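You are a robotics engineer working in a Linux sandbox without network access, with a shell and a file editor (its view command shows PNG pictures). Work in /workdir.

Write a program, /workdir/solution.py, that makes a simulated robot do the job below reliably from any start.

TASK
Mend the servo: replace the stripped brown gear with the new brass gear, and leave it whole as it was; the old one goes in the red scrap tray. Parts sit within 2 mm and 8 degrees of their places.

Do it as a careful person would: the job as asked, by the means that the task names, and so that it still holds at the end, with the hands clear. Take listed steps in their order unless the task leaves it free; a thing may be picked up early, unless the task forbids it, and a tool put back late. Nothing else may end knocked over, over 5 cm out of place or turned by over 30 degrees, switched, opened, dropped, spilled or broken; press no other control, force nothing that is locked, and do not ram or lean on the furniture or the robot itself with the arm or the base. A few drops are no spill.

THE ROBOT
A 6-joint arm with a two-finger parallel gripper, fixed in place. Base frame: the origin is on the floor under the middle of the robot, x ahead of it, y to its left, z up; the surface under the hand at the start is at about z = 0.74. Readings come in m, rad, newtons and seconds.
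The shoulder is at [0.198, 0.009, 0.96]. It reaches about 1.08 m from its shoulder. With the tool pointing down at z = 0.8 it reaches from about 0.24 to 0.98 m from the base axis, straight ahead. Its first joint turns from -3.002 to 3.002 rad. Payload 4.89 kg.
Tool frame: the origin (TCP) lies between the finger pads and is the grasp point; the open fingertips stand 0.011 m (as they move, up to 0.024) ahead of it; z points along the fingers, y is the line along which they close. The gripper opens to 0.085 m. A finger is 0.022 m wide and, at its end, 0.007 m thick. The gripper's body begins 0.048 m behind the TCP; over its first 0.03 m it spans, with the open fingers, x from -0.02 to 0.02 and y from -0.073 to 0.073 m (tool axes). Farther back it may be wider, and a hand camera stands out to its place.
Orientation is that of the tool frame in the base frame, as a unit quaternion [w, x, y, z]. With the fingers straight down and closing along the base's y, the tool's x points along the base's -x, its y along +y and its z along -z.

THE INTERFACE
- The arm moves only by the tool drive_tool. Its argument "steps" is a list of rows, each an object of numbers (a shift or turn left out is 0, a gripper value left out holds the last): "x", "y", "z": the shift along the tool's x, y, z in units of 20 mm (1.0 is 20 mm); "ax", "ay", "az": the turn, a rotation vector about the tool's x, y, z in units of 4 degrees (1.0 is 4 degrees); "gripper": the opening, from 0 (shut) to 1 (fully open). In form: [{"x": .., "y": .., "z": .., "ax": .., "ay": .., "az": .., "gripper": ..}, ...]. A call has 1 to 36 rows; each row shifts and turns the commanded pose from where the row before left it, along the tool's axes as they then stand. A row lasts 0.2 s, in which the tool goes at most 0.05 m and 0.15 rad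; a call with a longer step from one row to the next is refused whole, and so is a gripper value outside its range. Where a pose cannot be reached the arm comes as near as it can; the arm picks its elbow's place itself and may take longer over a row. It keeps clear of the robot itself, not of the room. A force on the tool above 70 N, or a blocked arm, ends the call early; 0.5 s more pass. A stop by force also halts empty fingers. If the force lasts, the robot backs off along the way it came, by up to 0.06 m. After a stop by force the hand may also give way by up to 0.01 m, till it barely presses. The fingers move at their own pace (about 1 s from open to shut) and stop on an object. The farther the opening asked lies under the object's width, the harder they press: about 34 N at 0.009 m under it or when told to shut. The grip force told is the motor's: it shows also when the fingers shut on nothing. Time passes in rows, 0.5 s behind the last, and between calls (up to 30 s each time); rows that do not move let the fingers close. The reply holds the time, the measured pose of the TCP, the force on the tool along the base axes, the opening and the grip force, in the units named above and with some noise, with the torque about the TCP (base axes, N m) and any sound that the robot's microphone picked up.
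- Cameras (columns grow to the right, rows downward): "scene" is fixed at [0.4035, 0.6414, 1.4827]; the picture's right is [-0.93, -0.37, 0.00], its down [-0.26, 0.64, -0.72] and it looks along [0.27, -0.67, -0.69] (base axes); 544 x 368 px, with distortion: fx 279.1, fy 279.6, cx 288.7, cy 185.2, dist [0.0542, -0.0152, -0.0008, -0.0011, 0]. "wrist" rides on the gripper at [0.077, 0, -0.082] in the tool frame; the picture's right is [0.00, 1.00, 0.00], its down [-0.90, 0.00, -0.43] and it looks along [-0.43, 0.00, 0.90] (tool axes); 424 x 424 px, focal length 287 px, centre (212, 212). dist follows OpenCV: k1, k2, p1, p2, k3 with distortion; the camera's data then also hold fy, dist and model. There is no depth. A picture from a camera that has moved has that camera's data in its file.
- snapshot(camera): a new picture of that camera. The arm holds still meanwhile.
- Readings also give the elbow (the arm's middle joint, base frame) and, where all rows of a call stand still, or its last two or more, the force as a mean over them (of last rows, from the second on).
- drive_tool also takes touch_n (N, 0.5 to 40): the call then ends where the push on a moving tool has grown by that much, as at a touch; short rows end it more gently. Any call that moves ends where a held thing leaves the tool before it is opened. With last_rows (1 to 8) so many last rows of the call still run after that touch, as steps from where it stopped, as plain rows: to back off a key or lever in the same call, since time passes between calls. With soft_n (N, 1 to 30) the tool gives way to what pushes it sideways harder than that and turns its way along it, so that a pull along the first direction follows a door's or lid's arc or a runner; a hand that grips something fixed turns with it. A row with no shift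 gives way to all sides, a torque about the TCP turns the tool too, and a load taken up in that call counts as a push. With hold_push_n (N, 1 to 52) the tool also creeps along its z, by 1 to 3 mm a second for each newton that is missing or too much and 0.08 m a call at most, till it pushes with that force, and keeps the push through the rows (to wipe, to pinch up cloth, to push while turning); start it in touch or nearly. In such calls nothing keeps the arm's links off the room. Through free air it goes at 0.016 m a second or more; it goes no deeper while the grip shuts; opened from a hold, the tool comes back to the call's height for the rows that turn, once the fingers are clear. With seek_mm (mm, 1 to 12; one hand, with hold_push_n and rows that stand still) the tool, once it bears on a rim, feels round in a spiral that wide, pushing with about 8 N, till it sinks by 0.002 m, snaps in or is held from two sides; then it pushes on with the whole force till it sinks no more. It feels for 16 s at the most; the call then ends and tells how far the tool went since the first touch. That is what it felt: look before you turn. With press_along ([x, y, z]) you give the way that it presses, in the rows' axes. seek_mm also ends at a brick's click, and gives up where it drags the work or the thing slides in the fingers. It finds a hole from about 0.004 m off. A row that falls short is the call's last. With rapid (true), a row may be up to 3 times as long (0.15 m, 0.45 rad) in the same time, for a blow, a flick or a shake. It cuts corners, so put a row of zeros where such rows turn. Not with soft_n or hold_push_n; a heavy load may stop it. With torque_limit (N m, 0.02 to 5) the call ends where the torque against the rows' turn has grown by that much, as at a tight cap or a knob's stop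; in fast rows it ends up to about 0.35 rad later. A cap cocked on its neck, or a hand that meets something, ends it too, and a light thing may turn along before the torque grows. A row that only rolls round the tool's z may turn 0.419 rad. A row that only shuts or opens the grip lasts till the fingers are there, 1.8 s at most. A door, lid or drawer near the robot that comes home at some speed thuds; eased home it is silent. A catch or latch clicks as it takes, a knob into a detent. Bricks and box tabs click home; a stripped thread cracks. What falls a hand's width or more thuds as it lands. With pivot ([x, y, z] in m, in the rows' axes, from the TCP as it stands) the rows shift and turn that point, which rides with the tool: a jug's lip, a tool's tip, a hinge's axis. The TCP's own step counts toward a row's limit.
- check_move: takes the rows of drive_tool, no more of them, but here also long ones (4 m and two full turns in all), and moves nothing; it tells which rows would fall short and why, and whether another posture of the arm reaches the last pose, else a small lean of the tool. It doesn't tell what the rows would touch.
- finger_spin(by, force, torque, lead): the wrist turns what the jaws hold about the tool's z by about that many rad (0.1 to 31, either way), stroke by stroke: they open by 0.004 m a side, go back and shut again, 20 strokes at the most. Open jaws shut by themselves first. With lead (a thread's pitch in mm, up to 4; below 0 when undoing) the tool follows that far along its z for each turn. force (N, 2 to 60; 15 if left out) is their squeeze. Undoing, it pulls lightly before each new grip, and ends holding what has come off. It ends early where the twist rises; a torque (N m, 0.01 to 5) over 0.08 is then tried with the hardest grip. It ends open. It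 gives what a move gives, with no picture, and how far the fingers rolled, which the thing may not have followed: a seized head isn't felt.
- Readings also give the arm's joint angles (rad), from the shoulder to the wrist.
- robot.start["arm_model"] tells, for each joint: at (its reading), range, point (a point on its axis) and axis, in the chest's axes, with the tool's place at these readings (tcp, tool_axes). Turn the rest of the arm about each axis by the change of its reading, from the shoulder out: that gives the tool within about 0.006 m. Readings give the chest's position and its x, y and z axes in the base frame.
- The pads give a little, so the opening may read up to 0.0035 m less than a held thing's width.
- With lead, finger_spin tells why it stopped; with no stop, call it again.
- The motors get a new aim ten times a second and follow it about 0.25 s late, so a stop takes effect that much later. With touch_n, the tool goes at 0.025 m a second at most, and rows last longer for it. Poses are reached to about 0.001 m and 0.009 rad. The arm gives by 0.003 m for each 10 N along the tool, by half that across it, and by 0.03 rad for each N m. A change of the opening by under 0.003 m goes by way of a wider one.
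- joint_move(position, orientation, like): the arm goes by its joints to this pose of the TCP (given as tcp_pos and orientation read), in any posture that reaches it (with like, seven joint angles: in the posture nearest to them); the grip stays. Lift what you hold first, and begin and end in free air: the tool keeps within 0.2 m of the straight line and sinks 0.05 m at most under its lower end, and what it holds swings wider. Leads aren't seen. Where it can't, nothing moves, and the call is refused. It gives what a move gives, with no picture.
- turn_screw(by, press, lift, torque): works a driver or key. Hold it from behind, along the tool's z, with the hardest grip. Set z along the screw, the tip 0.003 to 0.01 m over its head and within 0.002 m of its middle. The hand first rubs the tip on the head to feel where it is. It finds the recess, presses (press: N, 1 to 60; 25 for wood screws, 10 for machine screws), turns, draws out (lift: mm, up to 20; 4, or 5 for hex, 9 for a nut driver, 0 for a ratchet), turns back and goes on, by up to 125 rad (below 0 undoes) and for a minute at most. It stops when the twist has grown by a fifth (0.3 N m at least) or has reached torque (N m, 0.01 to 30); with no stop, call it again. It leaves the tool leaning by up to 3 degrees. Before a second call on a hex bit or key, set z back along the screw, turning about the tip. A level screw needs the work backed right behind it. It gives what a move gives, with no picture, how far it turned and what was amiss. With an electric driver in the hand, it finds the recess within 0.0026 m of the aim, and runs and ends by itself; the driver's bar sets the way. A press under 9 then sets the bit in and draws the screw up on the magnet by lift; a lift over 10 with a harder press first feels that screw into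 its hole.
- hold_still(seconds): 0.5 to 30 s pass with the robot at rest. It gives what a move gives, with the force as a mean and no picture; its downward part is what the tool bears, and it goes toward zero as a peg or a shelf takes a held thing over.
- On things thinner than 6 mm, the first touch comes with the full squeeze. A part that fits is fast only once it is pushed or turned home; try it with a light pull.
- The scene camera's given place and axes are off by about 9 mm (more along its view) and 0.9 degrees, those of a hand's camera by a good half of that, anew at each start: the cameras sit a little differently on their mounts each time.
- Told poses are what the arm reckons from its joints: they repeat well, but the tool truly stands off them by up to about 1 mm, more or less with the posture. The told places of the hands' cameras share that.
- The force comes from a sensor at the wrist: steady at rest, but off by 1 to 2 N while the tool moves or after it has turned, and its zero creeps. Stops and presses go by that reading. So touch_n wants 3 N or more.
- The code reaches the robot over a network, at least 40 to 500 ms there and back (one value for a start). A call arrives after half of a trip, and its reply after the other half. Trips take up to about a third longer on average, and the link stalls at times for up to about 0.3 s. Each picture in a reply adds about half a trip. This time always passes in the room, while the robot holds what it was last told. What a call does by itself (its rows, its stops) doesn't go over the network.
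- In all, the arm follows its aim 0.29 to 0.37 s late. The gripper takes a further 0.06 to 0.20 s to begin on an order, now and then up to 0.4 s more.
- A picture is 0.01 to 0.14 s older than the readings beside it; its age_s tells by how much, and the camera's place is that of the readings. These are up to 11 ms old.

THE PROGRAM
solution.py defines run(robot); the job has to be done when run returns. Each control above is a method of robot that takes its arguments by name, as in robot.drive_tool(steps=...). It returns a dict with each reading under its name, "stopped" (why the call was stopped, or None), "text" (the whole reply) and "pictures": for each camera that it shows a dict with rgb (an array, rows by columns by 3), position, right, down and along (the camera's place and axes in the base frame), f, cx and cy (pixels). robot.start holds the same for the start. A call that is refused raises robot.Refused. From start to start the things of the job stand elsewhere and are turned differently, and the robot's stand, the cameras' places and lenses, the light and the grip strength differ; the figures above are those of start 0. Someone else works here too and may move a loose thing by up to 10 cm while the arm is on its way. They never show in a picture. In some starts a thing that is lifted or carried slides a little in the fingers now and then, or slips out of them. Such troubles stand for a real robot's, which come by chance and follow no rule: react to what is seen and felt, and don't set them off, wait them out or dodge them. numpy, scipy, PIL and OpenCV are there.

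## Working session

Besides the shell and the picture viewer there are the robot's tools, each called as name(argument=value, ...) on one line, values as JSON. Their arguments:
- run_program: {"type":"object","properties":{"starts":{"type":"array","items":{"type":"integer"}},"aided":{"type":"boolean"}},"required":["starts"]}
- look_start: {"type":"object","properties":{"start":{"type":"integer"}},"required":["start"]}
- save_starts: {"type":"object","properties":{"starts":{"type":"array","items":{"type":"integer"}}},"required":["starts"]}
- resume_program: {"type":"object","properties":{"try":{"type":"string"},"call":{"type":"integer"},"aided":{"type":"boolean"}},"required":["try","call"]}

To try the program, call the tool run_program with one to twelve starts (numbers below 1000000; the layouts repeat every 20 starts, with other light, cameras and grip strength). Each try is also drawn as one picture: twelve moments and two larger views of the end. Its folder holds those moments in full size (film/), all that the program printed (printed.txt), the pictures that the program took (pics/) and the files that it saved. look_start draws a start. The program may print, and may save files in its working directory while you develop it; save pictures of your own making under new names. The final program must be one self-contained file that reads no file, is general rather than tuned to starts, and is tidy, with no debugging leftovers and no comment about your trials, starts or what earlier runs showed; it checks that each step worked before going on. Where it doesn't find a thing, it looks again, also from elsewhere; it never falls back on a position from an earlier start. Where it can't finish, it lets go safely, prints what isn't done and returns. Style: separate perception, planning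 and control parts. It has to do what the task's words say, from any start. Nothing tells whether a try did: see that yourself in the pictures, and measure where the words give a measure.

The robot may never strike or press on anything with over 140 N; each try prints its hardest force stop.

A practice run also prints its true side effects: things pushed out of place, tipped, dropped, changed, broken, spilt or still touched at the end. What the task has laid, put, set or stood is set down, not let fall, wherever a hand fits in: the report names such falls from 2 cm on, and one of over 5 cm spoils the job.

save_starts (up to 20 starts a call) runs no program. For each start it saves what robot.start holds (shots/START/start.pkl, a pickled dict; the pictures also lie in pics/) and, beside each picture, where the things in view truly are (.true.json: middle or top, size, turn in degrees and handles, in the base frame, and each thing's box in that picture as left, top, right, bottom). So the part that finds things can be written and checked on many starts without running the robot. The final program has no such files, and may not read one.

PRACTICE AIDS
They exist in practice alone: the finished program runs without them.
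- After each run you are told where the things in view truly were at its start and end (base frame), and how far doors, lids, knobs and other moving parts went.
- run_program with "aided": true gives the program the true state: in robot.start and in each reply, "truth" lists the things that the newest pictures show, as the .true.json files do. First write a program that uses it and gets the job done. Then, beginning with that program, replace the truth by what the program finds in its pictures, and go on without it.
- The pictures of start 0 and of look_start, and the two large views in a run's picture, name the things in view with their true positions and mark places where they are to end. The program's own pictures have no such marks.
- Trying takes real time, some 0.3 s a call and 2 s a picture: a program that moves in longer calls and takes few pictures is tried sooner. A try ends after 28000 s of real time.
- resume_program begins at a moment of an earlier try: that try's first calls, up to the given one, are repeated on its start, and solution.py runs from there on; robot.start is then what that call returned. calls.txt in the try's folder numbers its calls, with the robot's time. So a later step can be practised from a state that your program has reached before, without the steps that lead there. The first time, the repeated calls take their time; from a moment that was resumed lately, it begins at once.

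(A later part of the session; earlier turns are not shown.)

```bash
cd /workdir; ls; wc -l src/*.py solution.py; ls runs | tail -30; ls dev; ls /tmp/x_*.py
```

```text
dev
pics
runs
shots
solution.py
src
start0
   182 src/a_geometry.py
   111 src/b_things.py
   299 src/c_perception.py
   109 src/d_planning.py
   140 src/e_control.py
   392 src/f_job.py
  1233 solution.py
  2466 total
042_start11
042_start2
042_start3
042_start4
042_start5
042_start6
042_start7
042_start8
042_start9
043_start12
043_start13
043_start14
043_start15
043_start16
043_start17
043_start18
043_start19
044_start821231
045_start700000
045_start711021
045_start766126
045_start777147
045_start788168
045_start810210
045_start821231
046_start700000
046_start711021
046_start777147
046_start810210
046_start821231
base.py
build.sh
cal.pkl
cal.py
calls.py
collect.py
cov.py
ed.py
exp.py
final_v1.py
final_v2.py
final_v3.py
final_v4.py
finds.py
heights.py
held.py
last_dev.py
lib.py
m_scene0.png
m_scene10.png
m_wrist0.png
mont.py
pairs.py
rank.py
scores.py
sheet.py
show.py
stats.py
t1.py
t2.py
t3.py
t4.py
t5.py
v.png
v2.png
vis.py
weak.py
wrap.py
/tmp/x_drop.py
/tmp/x_find.py
/tmp/x_full.py
/tmp/x_land.py
/tmp/x_map.py
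/tmp/x_mv.py
/tmp/x_off.py
```

```bash
cd /workdir; cat src/a_*.py src/b_*.py
```

```text
"""Mend the servo: swap its stripped gear for the new brass one and close it up again.

Wheel, cover and output gear (with the bearing left on it) are laid on the table, the worn
gear goes into the scrap tray, and the new gear and the other parts are fitted in reverse order.

Sections: geometry, the things of the job, perception, planning, control, the job.
Lengths are in metres, except in the descriptions of shapes, which are in millimetres.
"""
from collections import Counter
from contextlib import suppress
from dataclasses import dataclass, replace
from functools import cached_property

import cv2
import numpy as np
from scipy.optimize import least_squares
from scipy.spatial.transform import Rotation

# ======================================================================================
# Geometry
# ======================================================================================

MM = 1e-3
DEG = np.pi / 180
UP = np.array([0.0, 0.0, 1.0])


def rotation(vector):
    return Rotation.from_rotvec(vector).as_matrix()


def rotation_vector(matrix):
    return Rotation.from_matrix(matrix).as_rotvec()


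def wrap(angle, period=2 * np.pi):
    return (angle + period / 2) % period - period / 2


def heading(angle):
    """Level unit vector(s) at the given angle(s) from the x axis."""
    return np.stack([np.cos(angle), np.sin(angle), np.zeros_like(angle)], -1)


def level_distance(a, b):
    return np.linalg.norm(np.asarray(a)[..., :2] - np.asarray(b)[..., :2], axis=-1)


class Pose:
    """A place p and axes R (as columns)."""

    def __init__(self, p=(0, 0, 0), R=np.eye(3)):
        self.p, self.R = np.array(p, float), np.array(R, float)

    @classmethod
    def upright(cls, p, yaw=0.0):
        return cls(p, rotation(yaw * UP))

    @classmethod
    def downward(cls, p, yaw):
        """A tool pose with the fingers down and the x axis, the camera's side, at yaw."""
        return cls(p, rotation(yaw * UP) @ np.diag([1.0, -1.0, -1.0]))

    def __matmul__(self, other):
        return Pose(self.outer(other.p), self.R @ other.R)

    def inverse(self):
        return Pose(-self.p @ self.R, self.R.T)

    def outer(self, points):
        return np.asarray(points) @ self.R.T + self.p

    def inner(self, points):
        return (np.asarray(points) - self.p) @ self.R

    def shifted(self, shift):
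        return Pose(self.p + shift, self.R)

    def at_height(self, z):
        return Pose([self.p[0], self.p[1], z], self.R)

    def turned(self, vector, about=None):
        about = self.p if about is None else about
        turn = rotation(vector)
        return Pose(about + turn @ (self.p - about), turn @ self.R)

    @property
    def yaw(self):
        return np.arctan2(self.R[1, 0], self.R[0, 0])


class Box:
    def __init__(self, x, y, z):
        self.low, self.high = np.sort(np.array([x, y, z], float)).T * MM

    def distance(self, points):
        """How far points lie outside, negative within."""
        return np.maximum(self.low - points, points - self.high).max(-1)

    def points(self, spacing=6 * MM):
        axes = [np.linspace(a, b, int((b - a) / spacing) + 2) for a, b in zip(self.low, self.high)]
        return np.stack(np.meshgrid(*axes), -1).reshape(-1, 3)


class Cylinder:
    def __init__(self, radius, z):
        self.radius, self.z = radius * MM, np.array(z) * MM

    def distance(self, points):
        radial = np.hypot(points[..., 0], points[..., 1]) - self.radius
        return np.maximum(radial, np.maximum(self.z[0] - points[..., 2], points[..., 2] - self.z[1]))

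    def points(self):
        rim = self.radius * heading(np.arange(0, 360, 15) * DEG)
        return np.concatenate([rim + z * UP for z in self.z])


# Which colour mix is stronger inside an outline than outside it; ANY takes any contrast.
ANY, DARK, RED, BLUE = (0, 0, 0), (-0.8, -0.2, 0), (0.8, -1.6, 0.8), (-0.8, 0, 0.8)
NAVY, NOT_NAVY = (-1.2, 0, 0.7), (1.2, 0, -0.7)
# An outline shows always, or only where the wall that it bounds faces to or from the camera.
ALWAYS, NEAR_SIDE, FAR_SIDE = 0, 1, -1


@dataclass
class Outline:
    """Points on an edge of a thing, with their outward directions."""
    points: np.ndarray
    outward: np.ndarray
    size: float             # half the width of what it bounds
    colour: tuple
    side: int = ALWAYS
    blur: float = 0.5       # how sharply it shows, in pixels
    share: float = 1.0      # how much it counts among the thing's outlines


def circles(radius, z, colour, centres=((0, 0, 0),), size=None, **style):
    outward = heading(np.linspace(0, 2 * np.pi, int(8 + 3 * radius) // 2 * 2, endpoint=False))
    points = np.concatenate([centre + radius * outward + z * UP for centre in centres])
    return Outline(points * MM, np.tile(outward, (len(centres), 1)), (size or radius) * MM, colour, **style)


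def rectangle(length, width, z, colour, **style):
    points, outward = [], []
    for quarter, (reach, span) in enumerate([(length, width), (width, length)] * 2):
        out, along = heading(quarter * np.pi / 2), heading((quarter + 1) * np.pi / 2)
        for step in np.linspace(-0.44, 0.44, 20):
            points.append(out * reach / 2 + along * span * step + z * UP)
            outward.append(out)
    return Outline(np.array(points) * MM, np.array(outward), width / 2 * MM, colour, **style)


class Shape:
    """A thing's solids and the outlines by which it is seen. Its origin is amid its foot."""

    def __init__(self, solids, outlines=(), period=0.0):
        self.solids, self.period = solids, period
        if outlines:
            counts = [len(o.points) for o in outlines]
            self.points = np.concatenate([o.points for o in outlines])
            self.outward = np.concatenate([o.outward for o in outlines])
            self.colour = np.repeat([o.colour for o in outlines], counts, 0).astype(np.float32)
            self.size = np.repeat([o.size for o in outlines], counts)
            self.side = np.repeat([o.side for o in outlines], counts)
            self.blur = np.repeat([o.blur for o in outlines], counts)
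            self.share = np.repeat([o.share / n for o, n in zip(outlines, counts)], counts)
            self.radius = np.hypot(*self.points.T[:2]).max()
            self.middle = self.points[:, 2].mean() * UP

    def distance(self, points):
        return np.min([solid.distance(points) for solid in self.solids], 0)

    def body(self):
        return np.concatenate([solid.points() for solid in self.solids])


def like_turned(pose, shape, yaw):
    """Of the poses in which a shape looks the same, the one whose yaw is nearest to the given one."""
    turn = wrap(yaw - pose.yaw)
    return pose.turned((turn - (wrap(turn, shape.period) if shape.period else 0)) * UP)


# ======================================================================================
# The things of the job
# ======================================================================================

NOMINAL_TABLE_Z = 0.74
FULL_OPENING = 0.085


def fingertip_reach(gap):
    """How far the fingertips stand ahead of the TCP at an opening."""
    return np.interp(gap / MM, [0, 10, 22, 34, 45, 60, 85], [24.2, 24.5, 24.3, 23.5, 22, 19.1, 10.9]) * MM


def hand_shape(gap):
    """Fingers, linkage, body and camera in the tool frame."""
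    half, tip = gap / 2 / MM, fingertip_reach(gap) / MM
    solids = [Box((-40, 40), (-45, 45), (-140, -78)), Box((-20, 20), (-73, 73), (-78, -48))]
    for side in (-1, 1):
        solids += [Box((-11.5, 11.5), (side * half, side * (half + 8)), (tip - 18, tip)),
                   Box((-12, 12), (side * half, side * (half + 17)), (tip - 38, tip - 18)),
                   Box((-20, 20), (side * (half - 2), side * (0.6 * half + 48)), (-48, tip - 38))]
    return Shape(solids)


CAMERA_BODY = Box((40, 105), (-35, 35), (-125, -68))

PLATE_OUTLINE = rectangle(119.9, 83.9, 11.6, BLUE)
VICE_SOLIDS = [Box((-59, 59), (-41, 41), (0, 11.5)), Box((-41, 41), (-31, 31), (0, 30)),
               Box((-43, 43), (-15, 15), (0, 51)), Box((-33, 33), (-16, 16), (0, 52.5)),
               Box((-29, 14), (-12, 12), (54, 62))]
OUTPUT_X, MIDDLE_X = -16.0, 0.9

OPEN_SERVO = Shape(VICE_SOLIDS + [Box((-29, 14), (-12, 12), (54, 67)), Box((-19, 3), (-3, 3), (54, 78))],
                   [PLATE_OUTLINE, rectangle(67.5, 33.5, 53.1, RED, side=FAR_SIDE)], 2 * np.pi)
MIDDLE_PIN = Shape([Box((MIDDLE_X - 2.5, MIDDLE_X + 2.5), (-2.5, 2.5), (72, 78))])
CLOSED_SERVO = Shape(VICE_SOLIDS + [Box((-34, 34), (-17, 17), (54, 81))], [PLATE_OUTLINE], np.pi)
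SCRAP_TRAY = Shape([Box((-58, 58), (y, y + 2), (0, 29)) for y in (-48, 46)]
                   + [Box((x, x + 2), (-48, 48), (0, 29)) for x in (-58, 56)],
                   [rectangle(120, 100, 30, RED, side=FAR_SIDE, blur=1.5),
                    rectangle(118, 98, 0, RED, side=NEAR_SIDE, blur=2)], np.pi)
TRAY_INSIDE = Box((-50, 50), (-40, 40), (-10, 20))
TRAY_FLOOR, WHEEL_HEIGHT = 4 * MM, 10 * MM

WHEEL = Shape([Cylinder(14, (4.5, 8.8)), Cylinder(7, (0, 4.5))],
              [circles(0.9, 10, DARK, 11.5 * heading(np.arange(8) * 45 * DEG), share=2),
               circles(15, 9.1, RED, side=FAR_SIDE, blur=1), circles(14.5, 3.4, RED, side=NEAR_SIDE, blur=2)],
              45 * DEG)
COVER = Shape([Box((-33.5, 33.5), (-16.5, 16.5), (0, 27))],
              [rectangle(67.7, 33.7, 27.5, ANY, side=FAR_SIDE), rectangle(68.4, 34.4, 1, ANY, side=NEAR_SIDE)],
              np.pi)
OUTPUT_GEAR = Shape([Cylinder(11, (0, 5.2)), Cylinder(9, (6, 10.2)), Cylinder(5, (11, 16)), Cylinder(4, (16, 23.6))],
                    [circles(1.0, 23.9, DARK, blur=0.3),
                     circles(8.25, 10.6, NAVY, size=1.2), circles(6.3, 10.4, NOT_NAVY, size=1.2, share=0.5),
                     circles(12.3, 5.4, ANY, side=FAR_SIDE, blur=2), circles(12.3, 0, ANY, side=NEAR_SIDE, blur=2)])
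GEAR = Shape([Cylinder(11, (0, 2.8)), Cylinder(4.5, (2.8, 11.6))],
             [circles(1.45, 11.9, ANY, blur=0.3, share=0.7),
              circles(12.3, 3, ANY, side=FAR_SIDE, blur=1.5), circles(12.3, 0.2, ANY, side=NEAR_SIDE, blur=1.5)])


def blueness(r, g, b):
    return np.log(b / np.maximum(r, g)).clip(0)


def redness(r, g, b):
    return (r - 2 * g + np.minimum(r, b)).clip(0) / (r + g + b)


def yellowness(r, g, b):
    return 3 * (2 * g - r - b) / (r + g + b)


def darkness(r, g, b):
    return -np.log(r + 0.5 * g)


def greyness(r, g, b):
    return np.log(b) - 1.4 * np.log(r)


@dataclass(eq=False)
class Thing:
    name: str
    shape: Shape
    tint: callable          # the colour measure by which it stands out from what is around it


@dataclass(eq=False)
class Part(Thing):
    seat: tuple             # where its foot belongs on the servo (mm)
    tips: tuple             # where the fingertips go, from its foot (mm)
    width: float            # between the fingers there
    entry: float            # how high over its seat it first meets the servo
    clear: float            # how high over its seat it is free to move sideways
    slack: float            # how far off its seat's height it may appear and still be home
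    push: float = 3.5       # the force that takes it home (N)
    grip_turn: float = 0.0  # of the fingers about its axis


SERVO = Thing("servo", CLOSED_SERVO, blueness)
TRAY = Thing("scrap tray", SCRAP_TRAY, redness)
RED_WHEEL = Part("wheel", WHEEL, redness, seat=(OUTPUT_X, 0, 84), tips=(0, 0, 1.3), width=29 * MM,
                 entry=7 * MM, clear=7 * MM, slack=1.3 * MM, push=5.5, grip_turn=15 * DEG)
BLACK_COVER = Part("cover", COVER, darkness, seat=(0, 0, 54), tips=(0, 0, 5), width=34 * MM,
                   entry=13 * MM, clear=37 * MM, slack=1.3 * MM, push=5.5)
GREY_GEAR = Part("output gear", OUTPUT_GEAR, greyness, seat=(OUTPUT_X, 0, 67), tips=(0, 0, 12), width=9.6 * MM,
                 entry=11 * MM, clear=11 * MM, slack=3 * MM)
BROWN_GEAR = Part("brown gear", GEAR, darkness, seat=(MIDDLE_X, 0, 62), tips=(2, 0, 5), width=8.4 * MM,
                  entry=16 * MM, clear=16 * MM, slack=4.5 * MM)
BRASS_GEAR = replace(BROWN_GEAR, name="brass gear", tint=yellowness)
```

```bash
cd /workdir; cat src/c_*.py src/d_*.py
```

```text
# ======================================================================================
# Perception
# ======================================================================================

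FULL_CONTRAST = 0.08    # colour slope per pixel, as a share of the brightness, of a clear edge
WIDEST_SEARCH = 60      # pixels
LEAST_COVERAGE = 0.25   # the share of a shape's outlines that a view has to show
CLEAR_FIT = 0.75        # the score from which a view shows a shape well
GOOD_FIT = 0.65         # the score from which a shape counts as found
FAIR_FIT = 0.55         # the score that is enough where the shape is expected


class View:
    """A picture with its camera. `mount` corrects the told pose; `hiders` are (shape, pose)."""

    def __init__(self, picture, mount=Pose(), hiders=()):
        self.rgb = np.asarray(picture["rgb"], np.float32)
        self.smooth = cv2.GaussianBlur(self.rgb, (0, 0), 0.7)
        axes = np.array([picture["right"], picture["down"], picture["along"]]).T
        self.told = Pose(picture["position"], rotation(rotation_vector(axes)))
        self.camera = self.told @ mount
        self.focal = np.array([picture["f"], picture.get("fy", picture["f"])])
        self.centre = np.array([picture["cx"], picture["cy"]]) - 0.5
        self.hiders = list(hiders)
        if picture.get("dist") is not None:
            matrix = np.diag([*self.focal, 1.0])
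            matrix[:2, 2] = self.centre
            self.smooth = cv2.undistort(self.smooth, matrix, np.asarray(picture["dist"], float))

    @cached_property
    def slopes(self):
        """Each colour's change per column and row, as a share of the brightness there."""
        soft = cv2.GaussianBlur(self.smooth, (0, 0), 0.6)
        brightness = cv2.blur(soft.mean(2), (7, 7)) + 25
        slopes = np.array(np.gradient(soft, axis=(1, 0))) / brightness[..., None]
        return np.pad(slopes, [(0, 0), (WIDEST_SEARCH,) * 2, (WIDEST_SEARCH,) * 2, (0, 0)])

    def project(self, points, camera=None):
        seen = (camera or self.camera).inner(points)
        return seen[..., :2] / np.maximum(seen[..., 2:], 1 * MM) * self.focal + self.centre

    def rays(self, pixels):
        flat = (np.asarray(pixels, float) - self.centre) / self.focal
        return np.concatenate([flat, np.ones_like(flat[..., :1])], -1) @ self.camera.R.T

    def on_level(self, pixels, z):
        rays = self.rays(pixels)
        return self.camera.p + rays * (z - self.camera.p[2]) / np.minimum(rays[..., 2:], -1e-3)

    def frames(self, pixels, margin=3):
        size = np.array(self.rgb.shape[1::-1])
        return ((pixels >= margin) & (pixels <= size - 1 - margin)).all(-1)

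    def colours(self, pixels):
        grid = pixels.astype(np.float32)
        return cv2.remap(self.smooth, grid[..., 0], grid[..., 1], cv2.INTER_CUBIC,
                         borderMode=cv2.BORDER_REPLICATE)

    def hidden(self, points, more=()):
        """Which points have a solid between them and the camera."""
        rays = self.camera.p - points
        path = points[:, None] + rays[:, None] * np.linspace(0.01, 0.8, 80)[:, None]
        hidden = np.zeros(len(points), bool)
        for hiders, margin in ((self.hiders, 0.8 * MM), (more, 0)):
            for shape, pose in hiders:
                hidden |= shape.distance(pose.inner(path)).min(1) < margin
        return hidden

    def silhouette(self, things):
        mask = np.zeros(self.rgb.shape[:2], np.uint8)
        for shape, pose in things:
            for solid in shape.solids:
                points = pose.outer(solid.points())
                points = points[self.camera.inner(points)[:, 2] > 0.02]
                if len(points) > 2:
                    hull = cv2.convexHull(np.round(self.project(points) * 8).astype(np.int32))
                    cv2.fillConvexPoly(mask, hull, 1, shift=3)
        return mask


class Edges:
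    """The outline points of a shape that a view shows, and the picture's edges near them."""

    def __init__(self, view, shape, pose):
        points, outward = pose.outer(shape.points), shape.outward @ pose.R.T
        rays = view.camera.p - points
        expected = shape.side * (rays * outward).sum(1) >= 0
        resolved = (shape.size * view.focal[0] / np.linalg.norm(rays, axis=1) - 0.5).clip(0.1, 1)
        share = shape.share * resolved
        shown = expected & view.frames(view.project(points)) & ~view.hidden(points, [(shape, pose)])
        self.view, self.shape, self.shown = view, shape, shown
        self.points, self.share, self.colour = shape.points[shown], share[shown], shape.colour[shown]
        self.coverage = self.share.sum() / share[expected].sum()
        self.place(pose)

    def place(self, pose):
        outward = self.shape.outward[self.shown] * 0.1 * MM
        self.pixels = self.view.project(pose.outer(self.points))
        along = self.view.project(pose.outer(self.points + np.cross(UP, outward))) - self.pixels
        away = self.view.project(pose.outer(self.points + outward)) - self.pixels
        normals = along[:, ::-1] * [1, -1] / np.linalg.norm(along, axis=1, keepdims=True)
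        self.normals = normals * np.sign((normals * away).sum(1, keepdims=True))

    def best_shift(self, reach):
        """The score and the shift, within reach pixels, at which the outlines lie best."""
        span = 2 * reach + 1
        scores = np.zeros((span, span), np.float32)
        corners = np.round(self.pixels).astype(int) + WIDEST_SEARCH - reach
        for (column, row), (du, dv), colour, share in zip(corners, self.normals.tolist(), self.colour, self.share):
            across, down = self.view.slopes[:, row:row + span, column:column + span]
            inward = cv2.addWeighted(across, -du, down, -dv, 0)
            if colour.any():
                contrast = cv2.transform(inward, colour[None]).clip(0)
            else:
                contrast = 0.6 * np.sqrt(cv2.transform(inward * inward, np.ones((1, 3))))
            scores += float(share) * contrast / (contrast + FULL_CONTRAST)
        _, score, _, place = cv2.minMaxLoc(scores)
        return score / self.share.sum(), np.array(place) - reach

    def match(self, reach):
        """Find each point's edge within reach pixels across the outline."""
        steps = np.arange(-reach - 1, reach + 1.01, 0.5)
        profile = self.view.colours(self.pixels[:, None] + self.normals[:, None] * steps[:, None])
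        brightness = profile.mean((1, 2))[:, None] + 25
        inward, colour = profile[:, :-2] - profile[:, 2:], self.colour[:, None]
        contrast = np.where(colour.any(-1), (inward * colour).sum(-1), 0.6 * np.linalg.norm(inward, axis=-1))
        contrast /= brightness
        nearness = np.exp(-0.5 * (steps[2:-2] / reach) ** 2)
        peak = (contrast[:, 1:-1] * nearness).argmax(1) + 1
        before, top, after = (contrast[np.arange(len(peak)), peak + k] for k in (-1, 0, 1))
        between = 0.5 * (after - before) / np.maximum(2 * top - before - after, 1e-6)
        self.offsets = steps[peak + 1] + 0.5 * between.clip(-1, 1)
        self.targets = self.pixels + self.normals * self.offsets[:, None]
        self.strength = (top / FULL_CONTRAST).clip(0, 1)

    def misfit(self, pose, camera=None):
        across = ((self.view.project(pose.outer(self.points), camera) - self.targets) * self.normals).sum(1)
        return across * self.strength / self.shape.blur[self.shown]

    def score(self):
        """The share of the shown outlines that lie on clear edges."""
        near = np.exp(-0.5 * (self.offsets / (0.7 + 0.5 * self.shape.blur[self.shown])) ** 2)
        return float(self.share @ (self.strength * near) / self.share.sum())


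def search(view, shape, guess, reach, turns=(0.0,)):
    """The pose near guess, shifted on its level and turned by one of turns, that lies best."""
    middle = guess.outer(shape.middle)
    pixels = min(int(reach * view.focal[0] / np.linalg.norm(middle - view.camera.p)) + 1, WIDEST_SEARCH)
    best_score, best = 0, guess
    for turn in turns:
        pose = guess.turned(turn * UP)
        edges = Edges(view, shape, pose)
        if edges.coverage < LEAST_COVERAGE:
            continue
        score, shift = edges.best_shift(pixels)
        if score > best_score:
            best_score, best = score, pose.shifted(view.on_level(view.project(middle) + shift, middle[2]) - middle)
    return best


def refine(views, shape, guess, shift, turn, frame=None):
    """Fit a shape's pose to the edges in views; returns the pose and a score from 0 to 1.

    shift (mm) and turn (degrees) tell how far it may be off guess, along and about the axes of frame.
    """
    frame = frame or Pose(guess.p)
    spread = np.concatenate([np.array(shift) * MM, np.array(turn) * DEG])

    def posed(x):
        return guess.turned(frame.R @ (x * spread)[3:], frame.p).shifted(frame.R @ (x * spread)[:3])

    def misfit(x):
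        pose = posed(x)
        errors = np.concatenate([e.misfit(pose) for e in edges])
        return np.concatenate([0.5 * errors / (1 + errors ** 2 / 4) ** 0.4, x])

    edges = [Edges(view, shape, guess) for view in views]
    if min(e.coverage for e in edges) < LEAST_COVERAGE:
        return guess, 0.0
    x = np.zeros(6)
    for reach in (3, 2, 2, 2):
        for e in edges:
            e.match(reach)
        x = least_squares(misfit, x, method="lm", max_nfev=60).x
        for e in edges:
            e.place(posed(x))
    for e in edges:
        e.match(2)
    return posed(x), min(e.score() for e in edges)


def calibrate(views, things):
    """Find how the hand camera truly sits, from views of upright things, given as (shape, pose).

    Returns the mount's correction, the things' poses and each view's score for each thing.
    """
    def unpack(x):
        poses = [pose.shifted([dx, dy, 0]).turned(turn * UP)
                 for (_, pose), (dx, dy, turn) in zip(things, x[6:].reshape(-1, 3))]
        return Pose(x[:3], rotation(x[3:6])), poses

    def misfit(x):
        mount, poses = unpack(x)
        errors = [e.misfit(poses[k], e.view.told @ mount) for k, e in matches]
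        return np.concatenate(errors + [x[:3] / (10 * MM), x[3:6] / DEG])

    x = np.zeros(6 + 3 * len(things))
    for reach in (25 * MM, 3 * MM):
        mount, poses = unpack(x)
        matches, scores = [], np.zeros((len(views), len(things)))
        for n, view in enumerate(views):
            view.camera = view.told @ mount
            for k, (shape, _) in enumerate(things):
                pose = search(view, shape, poses[k], reach)
                pose, scores[n, k] = refine([view], shape, pose, (8, 8, 8), (0.5, 0.5, 4))
                if scores[n, k] > 0.5:
                    matches.append((k, Edges(view, shape, pose)))
                    matches[-1][1].match(2)
        x = least_squares(misfit, x, x_scale=MM, loss="soft_l1").x
    return *unpack(x), scores


def patches(view, thing, z):
    """Places on the level z where something of a thing's size and tint stands out, the clearest first."""
    size = thing.shape.radius * view.focal[0] / (1.15 * (view.camera.p[2] - z))
    tint = thing.tint(*cv2.split(view.smooth.clip(0) + 15))
    tint = (tint - np.median(tint)).clip(0)
    shown = 1 - cv2.dilate(view.silhouette(view.hiders), np.ones((5, 5))).astype(np.float32)
    near, wide = (cv2.GaussianBlur(tint * shown, (0, 0), sigma) / (cv2.GaussianBlur(shown, (0, 0), sigma) + 1e-4)
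                  for sigma in (0.5 * size, 1.3 * size))
    contrast = (near - wide) * shown
    window = np.ones((2 * int(size) + 1,) * 2)
    rows, columns = np.nonzero((contrast == cv2.dilate(contrast, window)) & (contrast > 0.005))
    order = np.argsort(-contrast[rows, columns])
    return view.on_level(np.c_[columns, rows][order], z + thing.shape.middle[2]) - thing.shape.middle


def recognise(view, shape, guess, reach, swing=0.0, depth=0.0):
    """The upright pose that fits the view best, and its score.

    It may be off guess by reach on its level, by swing in its turn and by depth in its height.
    """
    swing = min(swing, shape.period / 2)
    turns = np.linspace(-swing, swing, 2 * round(swing / (6 * DEG)) + 1)
    shift, turn = np.array([3, 3, 0]) + depth / MM, (0, 0, 4 if shape.period else 0)
    pose, score = max((refine([view], shape, start, shift, turn)
                       for start in (search(view, shape, guess, reach, turns), guess)), key=lambda fit: fit[1])
    return like_turned(pose, shape, guess.yaw), score


def triangulate(views, shape, first):
    """Find in the second view what the first shows at the pose first; returns its pose in both and its score."""
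    second, _ = recognise(views[1], shape, first, 8 * MM, 24 * DEG)
    across = []
    for view, pose in zip(views, (first, second)):
        ray = pose.outer(shape.middle) - view.camera.p
        across.append(np.eye(3) - np.outer(ray, ray) / (ray @ ray))
    middle = np.linalg.solve(sum(across), sum(a @ view.camera.p for a, view in zip(across, views)))
    return refine(views, shape, Pose(middle - shape.middle, second.R), (2, 2, 2), (0, 0, 3 if shape.period else 0))


def held_pose(view, shape, grip, tool):
    """A held part's pose in the tool frame, seen near grip, where it should be; None if it has slid from there."""
    expected = tool @ grip
    pose, score = recognise(view, shape, expected, 5 * MM, 24 * DEG, 1 * MM)
    if score < FAIR_FIT or np.linalg.norm(pose.p - expected.p) > 1.8 * MM:
        return None
    expected = expected.turned(wrap(pose.yaw - expected.yaw) * UP)
    pose, _ = refine([view], shape, expected, (0.4, 0.4, 0.8), (0, 0, 2 if shape.period else 0))
    return tool.inverse() @ pose


def sightings(view, thing, z, depth, before):
    """Yield poses at which the view seems to show a thing standing about at the level z, the likeliest first.

    If it stood somewhere before, go outward from there ring by ring, since far clutter may stand out more.
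    """
    places = patches(view, thing, z)
    rings = np.digitize(level_distance(places, before.p), [0.12, 0.24]) if before else np.zeros(len(places))
    for ring in np.unique(rings):
        fits = [recognise(view, thing.shape, Pose.upright(place), 0.8 * thing.shape.radius, np.pi, depth)
                for place in places[rings == ring][:4]]
        yield from (pose for pose, score in sorted(fits, key=lambda fit: -fit[1]) if score > GOOD_FIT)


def bare_table(view, centre, reach=0.3, cell=2.5 * MM):
    """Places on the table around centre, and how far the table is seen to be bare around each."""
    steps = np.arange(-reach, reach, cell)
    places = centre + np.stack(np.meshgrid(steps, steps, [0.0]), -1)[:, :, 0]
    pixels = view.project(places)
    logs = np.log(cv2.blur(view.colours(pixels), (3, 3)).clip(0) + 15)
    shown = view.frames(pixels)
    logs -= np.median(logs[shown & (level_distance(places, centre) < reach / 2)], 0)
    bare = shown & (np.ptp(logs, axis=-1) < 0.2) & (np.abs(logs.mean(-1)) < 0.7)
    room = cv2.distanceTransform(np.pad(bare, 1).astype(np.uint8), cv2.DIST_L2, 5)[1:-1, 1:-1] * cell
    return places[::4, ::4].reshape(-1, 3), room[::4, ::4].ravel()


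# ======================================================================================
# Planning
# ======================================================================================

CARRY_HEIGHT = 0.145        # of the TCP over the table: a held part clears the servo
OVERVIEW_HEIGHT = 0.34      # the hand clears all that stands on the table
HOVER = 35 * MM             # how high over a grasp the hand stops to look
FINGER_ROOM = 12 * MM       # how much wider than a part the fingers open
NUDGES = [np.zeros(3), *MM * heading(np.array([0, 180, 90, 270]) * DEG)]    # of the aim, for each try at a seat


class Bench:
    """What is known of the things on the table."""

    def __init__(self):
        self.table_z = NOMINAL_TABLE_Z
        self.poses = {}     # of what stands by itself
        self.seated = {RED_WHEEL, BLACK_COVER, GREY_GEAR, BROWN_GEAR}

    def seat(self, part):
        return self.poses[SERVO] @ Pose(np.array(part.seat) * MM)

    def pose(self, thing):
        return self.seat(thing) if thing in self.seated else self.poses[thing]

    def solids(self, but=()):
        known = [*self.poses, *self.seated] if SERVO in self.poses else []
        return [(OPEN_SERVO if thing is SERVO else thing.shape, self.pose(thing))
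                for thing in known if thing not in but]


def homeward(place):
    """The yaw at a place that points to the robot."""
    return np.arctan2(-place[1], -place[0])


def within_reach(place):
    return 0.33 < np.hypot(place[0], place[1]) < 0.95


def drawn_in(tool):
    """The tool pose, taken toward the robot as far as the arm needs at that height."""
    excess = np.hypot(*tool.p[:2]) - np.interp(tool.p[2], [0.8, 0.9, 1.1], [0.96, 0.94, 0.85])
    return tool.shifted(max(excess, 0) * heading(homeward(tool.p)))


def lookouts(centre):
    """Places to look from for a thing that should be near centre."""
    frame = Pose.upright(centre, homeward(centre))
    places = [frame.outer([near, side, 0]) for near, side in
              [(0, 0), (0, 0.2), (0, -0.2), (0.15, 0), (-0.1, 0.1), (-0.1, -0.1), (0.12, 0.35), (0.12, -0.35)]]
    return [place for place in places if within_reach(place)]


def sweep(start):
    """Places to look from on an arc about the robot, beginning at the hand."""
    return [-0.6 * heading(homeward(start) + turn * DEG) for turn in (0, -25, 25, -50, 50)]


def calibration_poses(wheel, table_z):
    """Tool poses that show the servo from several sides and in several parts of the picture."""
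    stations = [(70, 0, 0, 130), (35, -40, 40, 130), (0, 0, 0, 210), (0, -50, 0, 130),
                (-35, -40, -40, 130), (-70, 0, 0, 130)]
    return [Pose.downward([*wheel[:2], table_z], homeward(wheel) + turn * DEG) @ Pose(np.array([x, y, -z]) * MM)
            for turn, x, y, z in stations]


def grasp_pose(part, pose):
    """The tool pose that grips a part standing at pose."""
    tips = Pose.upright(pose.p, pose.yaw).outer(np.array(part.tips) * MM)
    return Pose.downward(tips + fingertip_reach(part.width) * UP, pose.yaw + np.pi + part.grip_turn)


def clearance(part, pose, solids):
    """How far the open hand stays from solids when it is about to grip a part at pose."""
    hand = Shape(hand_shape(part.width + FINGER_ROOM).solids + [CAMERA_BODY])
    tool = grasp_pose(part, pose)
    return min((hand.distance(tool.inner(at.outer(shape.body()))).min() for shape, at in solids), default=np.inf)


def hover_pose(part, pose, solids=()):
    """The tool pose over a grasp, raised until the hand is clear of solids."""
    pose = pose.shifted(HOVER * UP)
    while clearance(part, pose, solids) < 8 * MM:
        pose = pose.shifted(10 * MM * UP)
    return grasp_pose(part, pose)


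def grasp_turns(part, pose, solids):
    """The turns of the hand about a part that give as good a grip, the clearest and smallest first."""
    turns = [0, 45, -45, 90, -90] if part.shape.period < np.pi else [0]
    return sorted(np.array(turns) * DEG, key=lambda turn: -min(clearance(part, pose.turned(turn * UP), solids), 8 * MM))


def parking_pose(part, bench, places, room):
    """Where to lay a part: on bare table on the robot's side of the servo, as near as the hand allows."""
    servo = bench.poses[SERVO]
    away = level_distance(places, servo.p)
    fit = (room > max(part.shape.radius + 20 * MM, 45 * MM)) & (away > 0.1)
    fit &= (places - servo.p) @ heading(homeward(servo.p)) > 0.4 * away
    for pose in bench.poses.values():
        fit &= level_distance(places, pose.p) > 75 * MM
    for place in places[fit][np.argsort(away[fit])]:
        pose = Pose.upright(place, servo.yaw)
        if within_reach(place) and clearance(part, pose, bench.solids()) > 20 * MM:
            return pose
    return None
```

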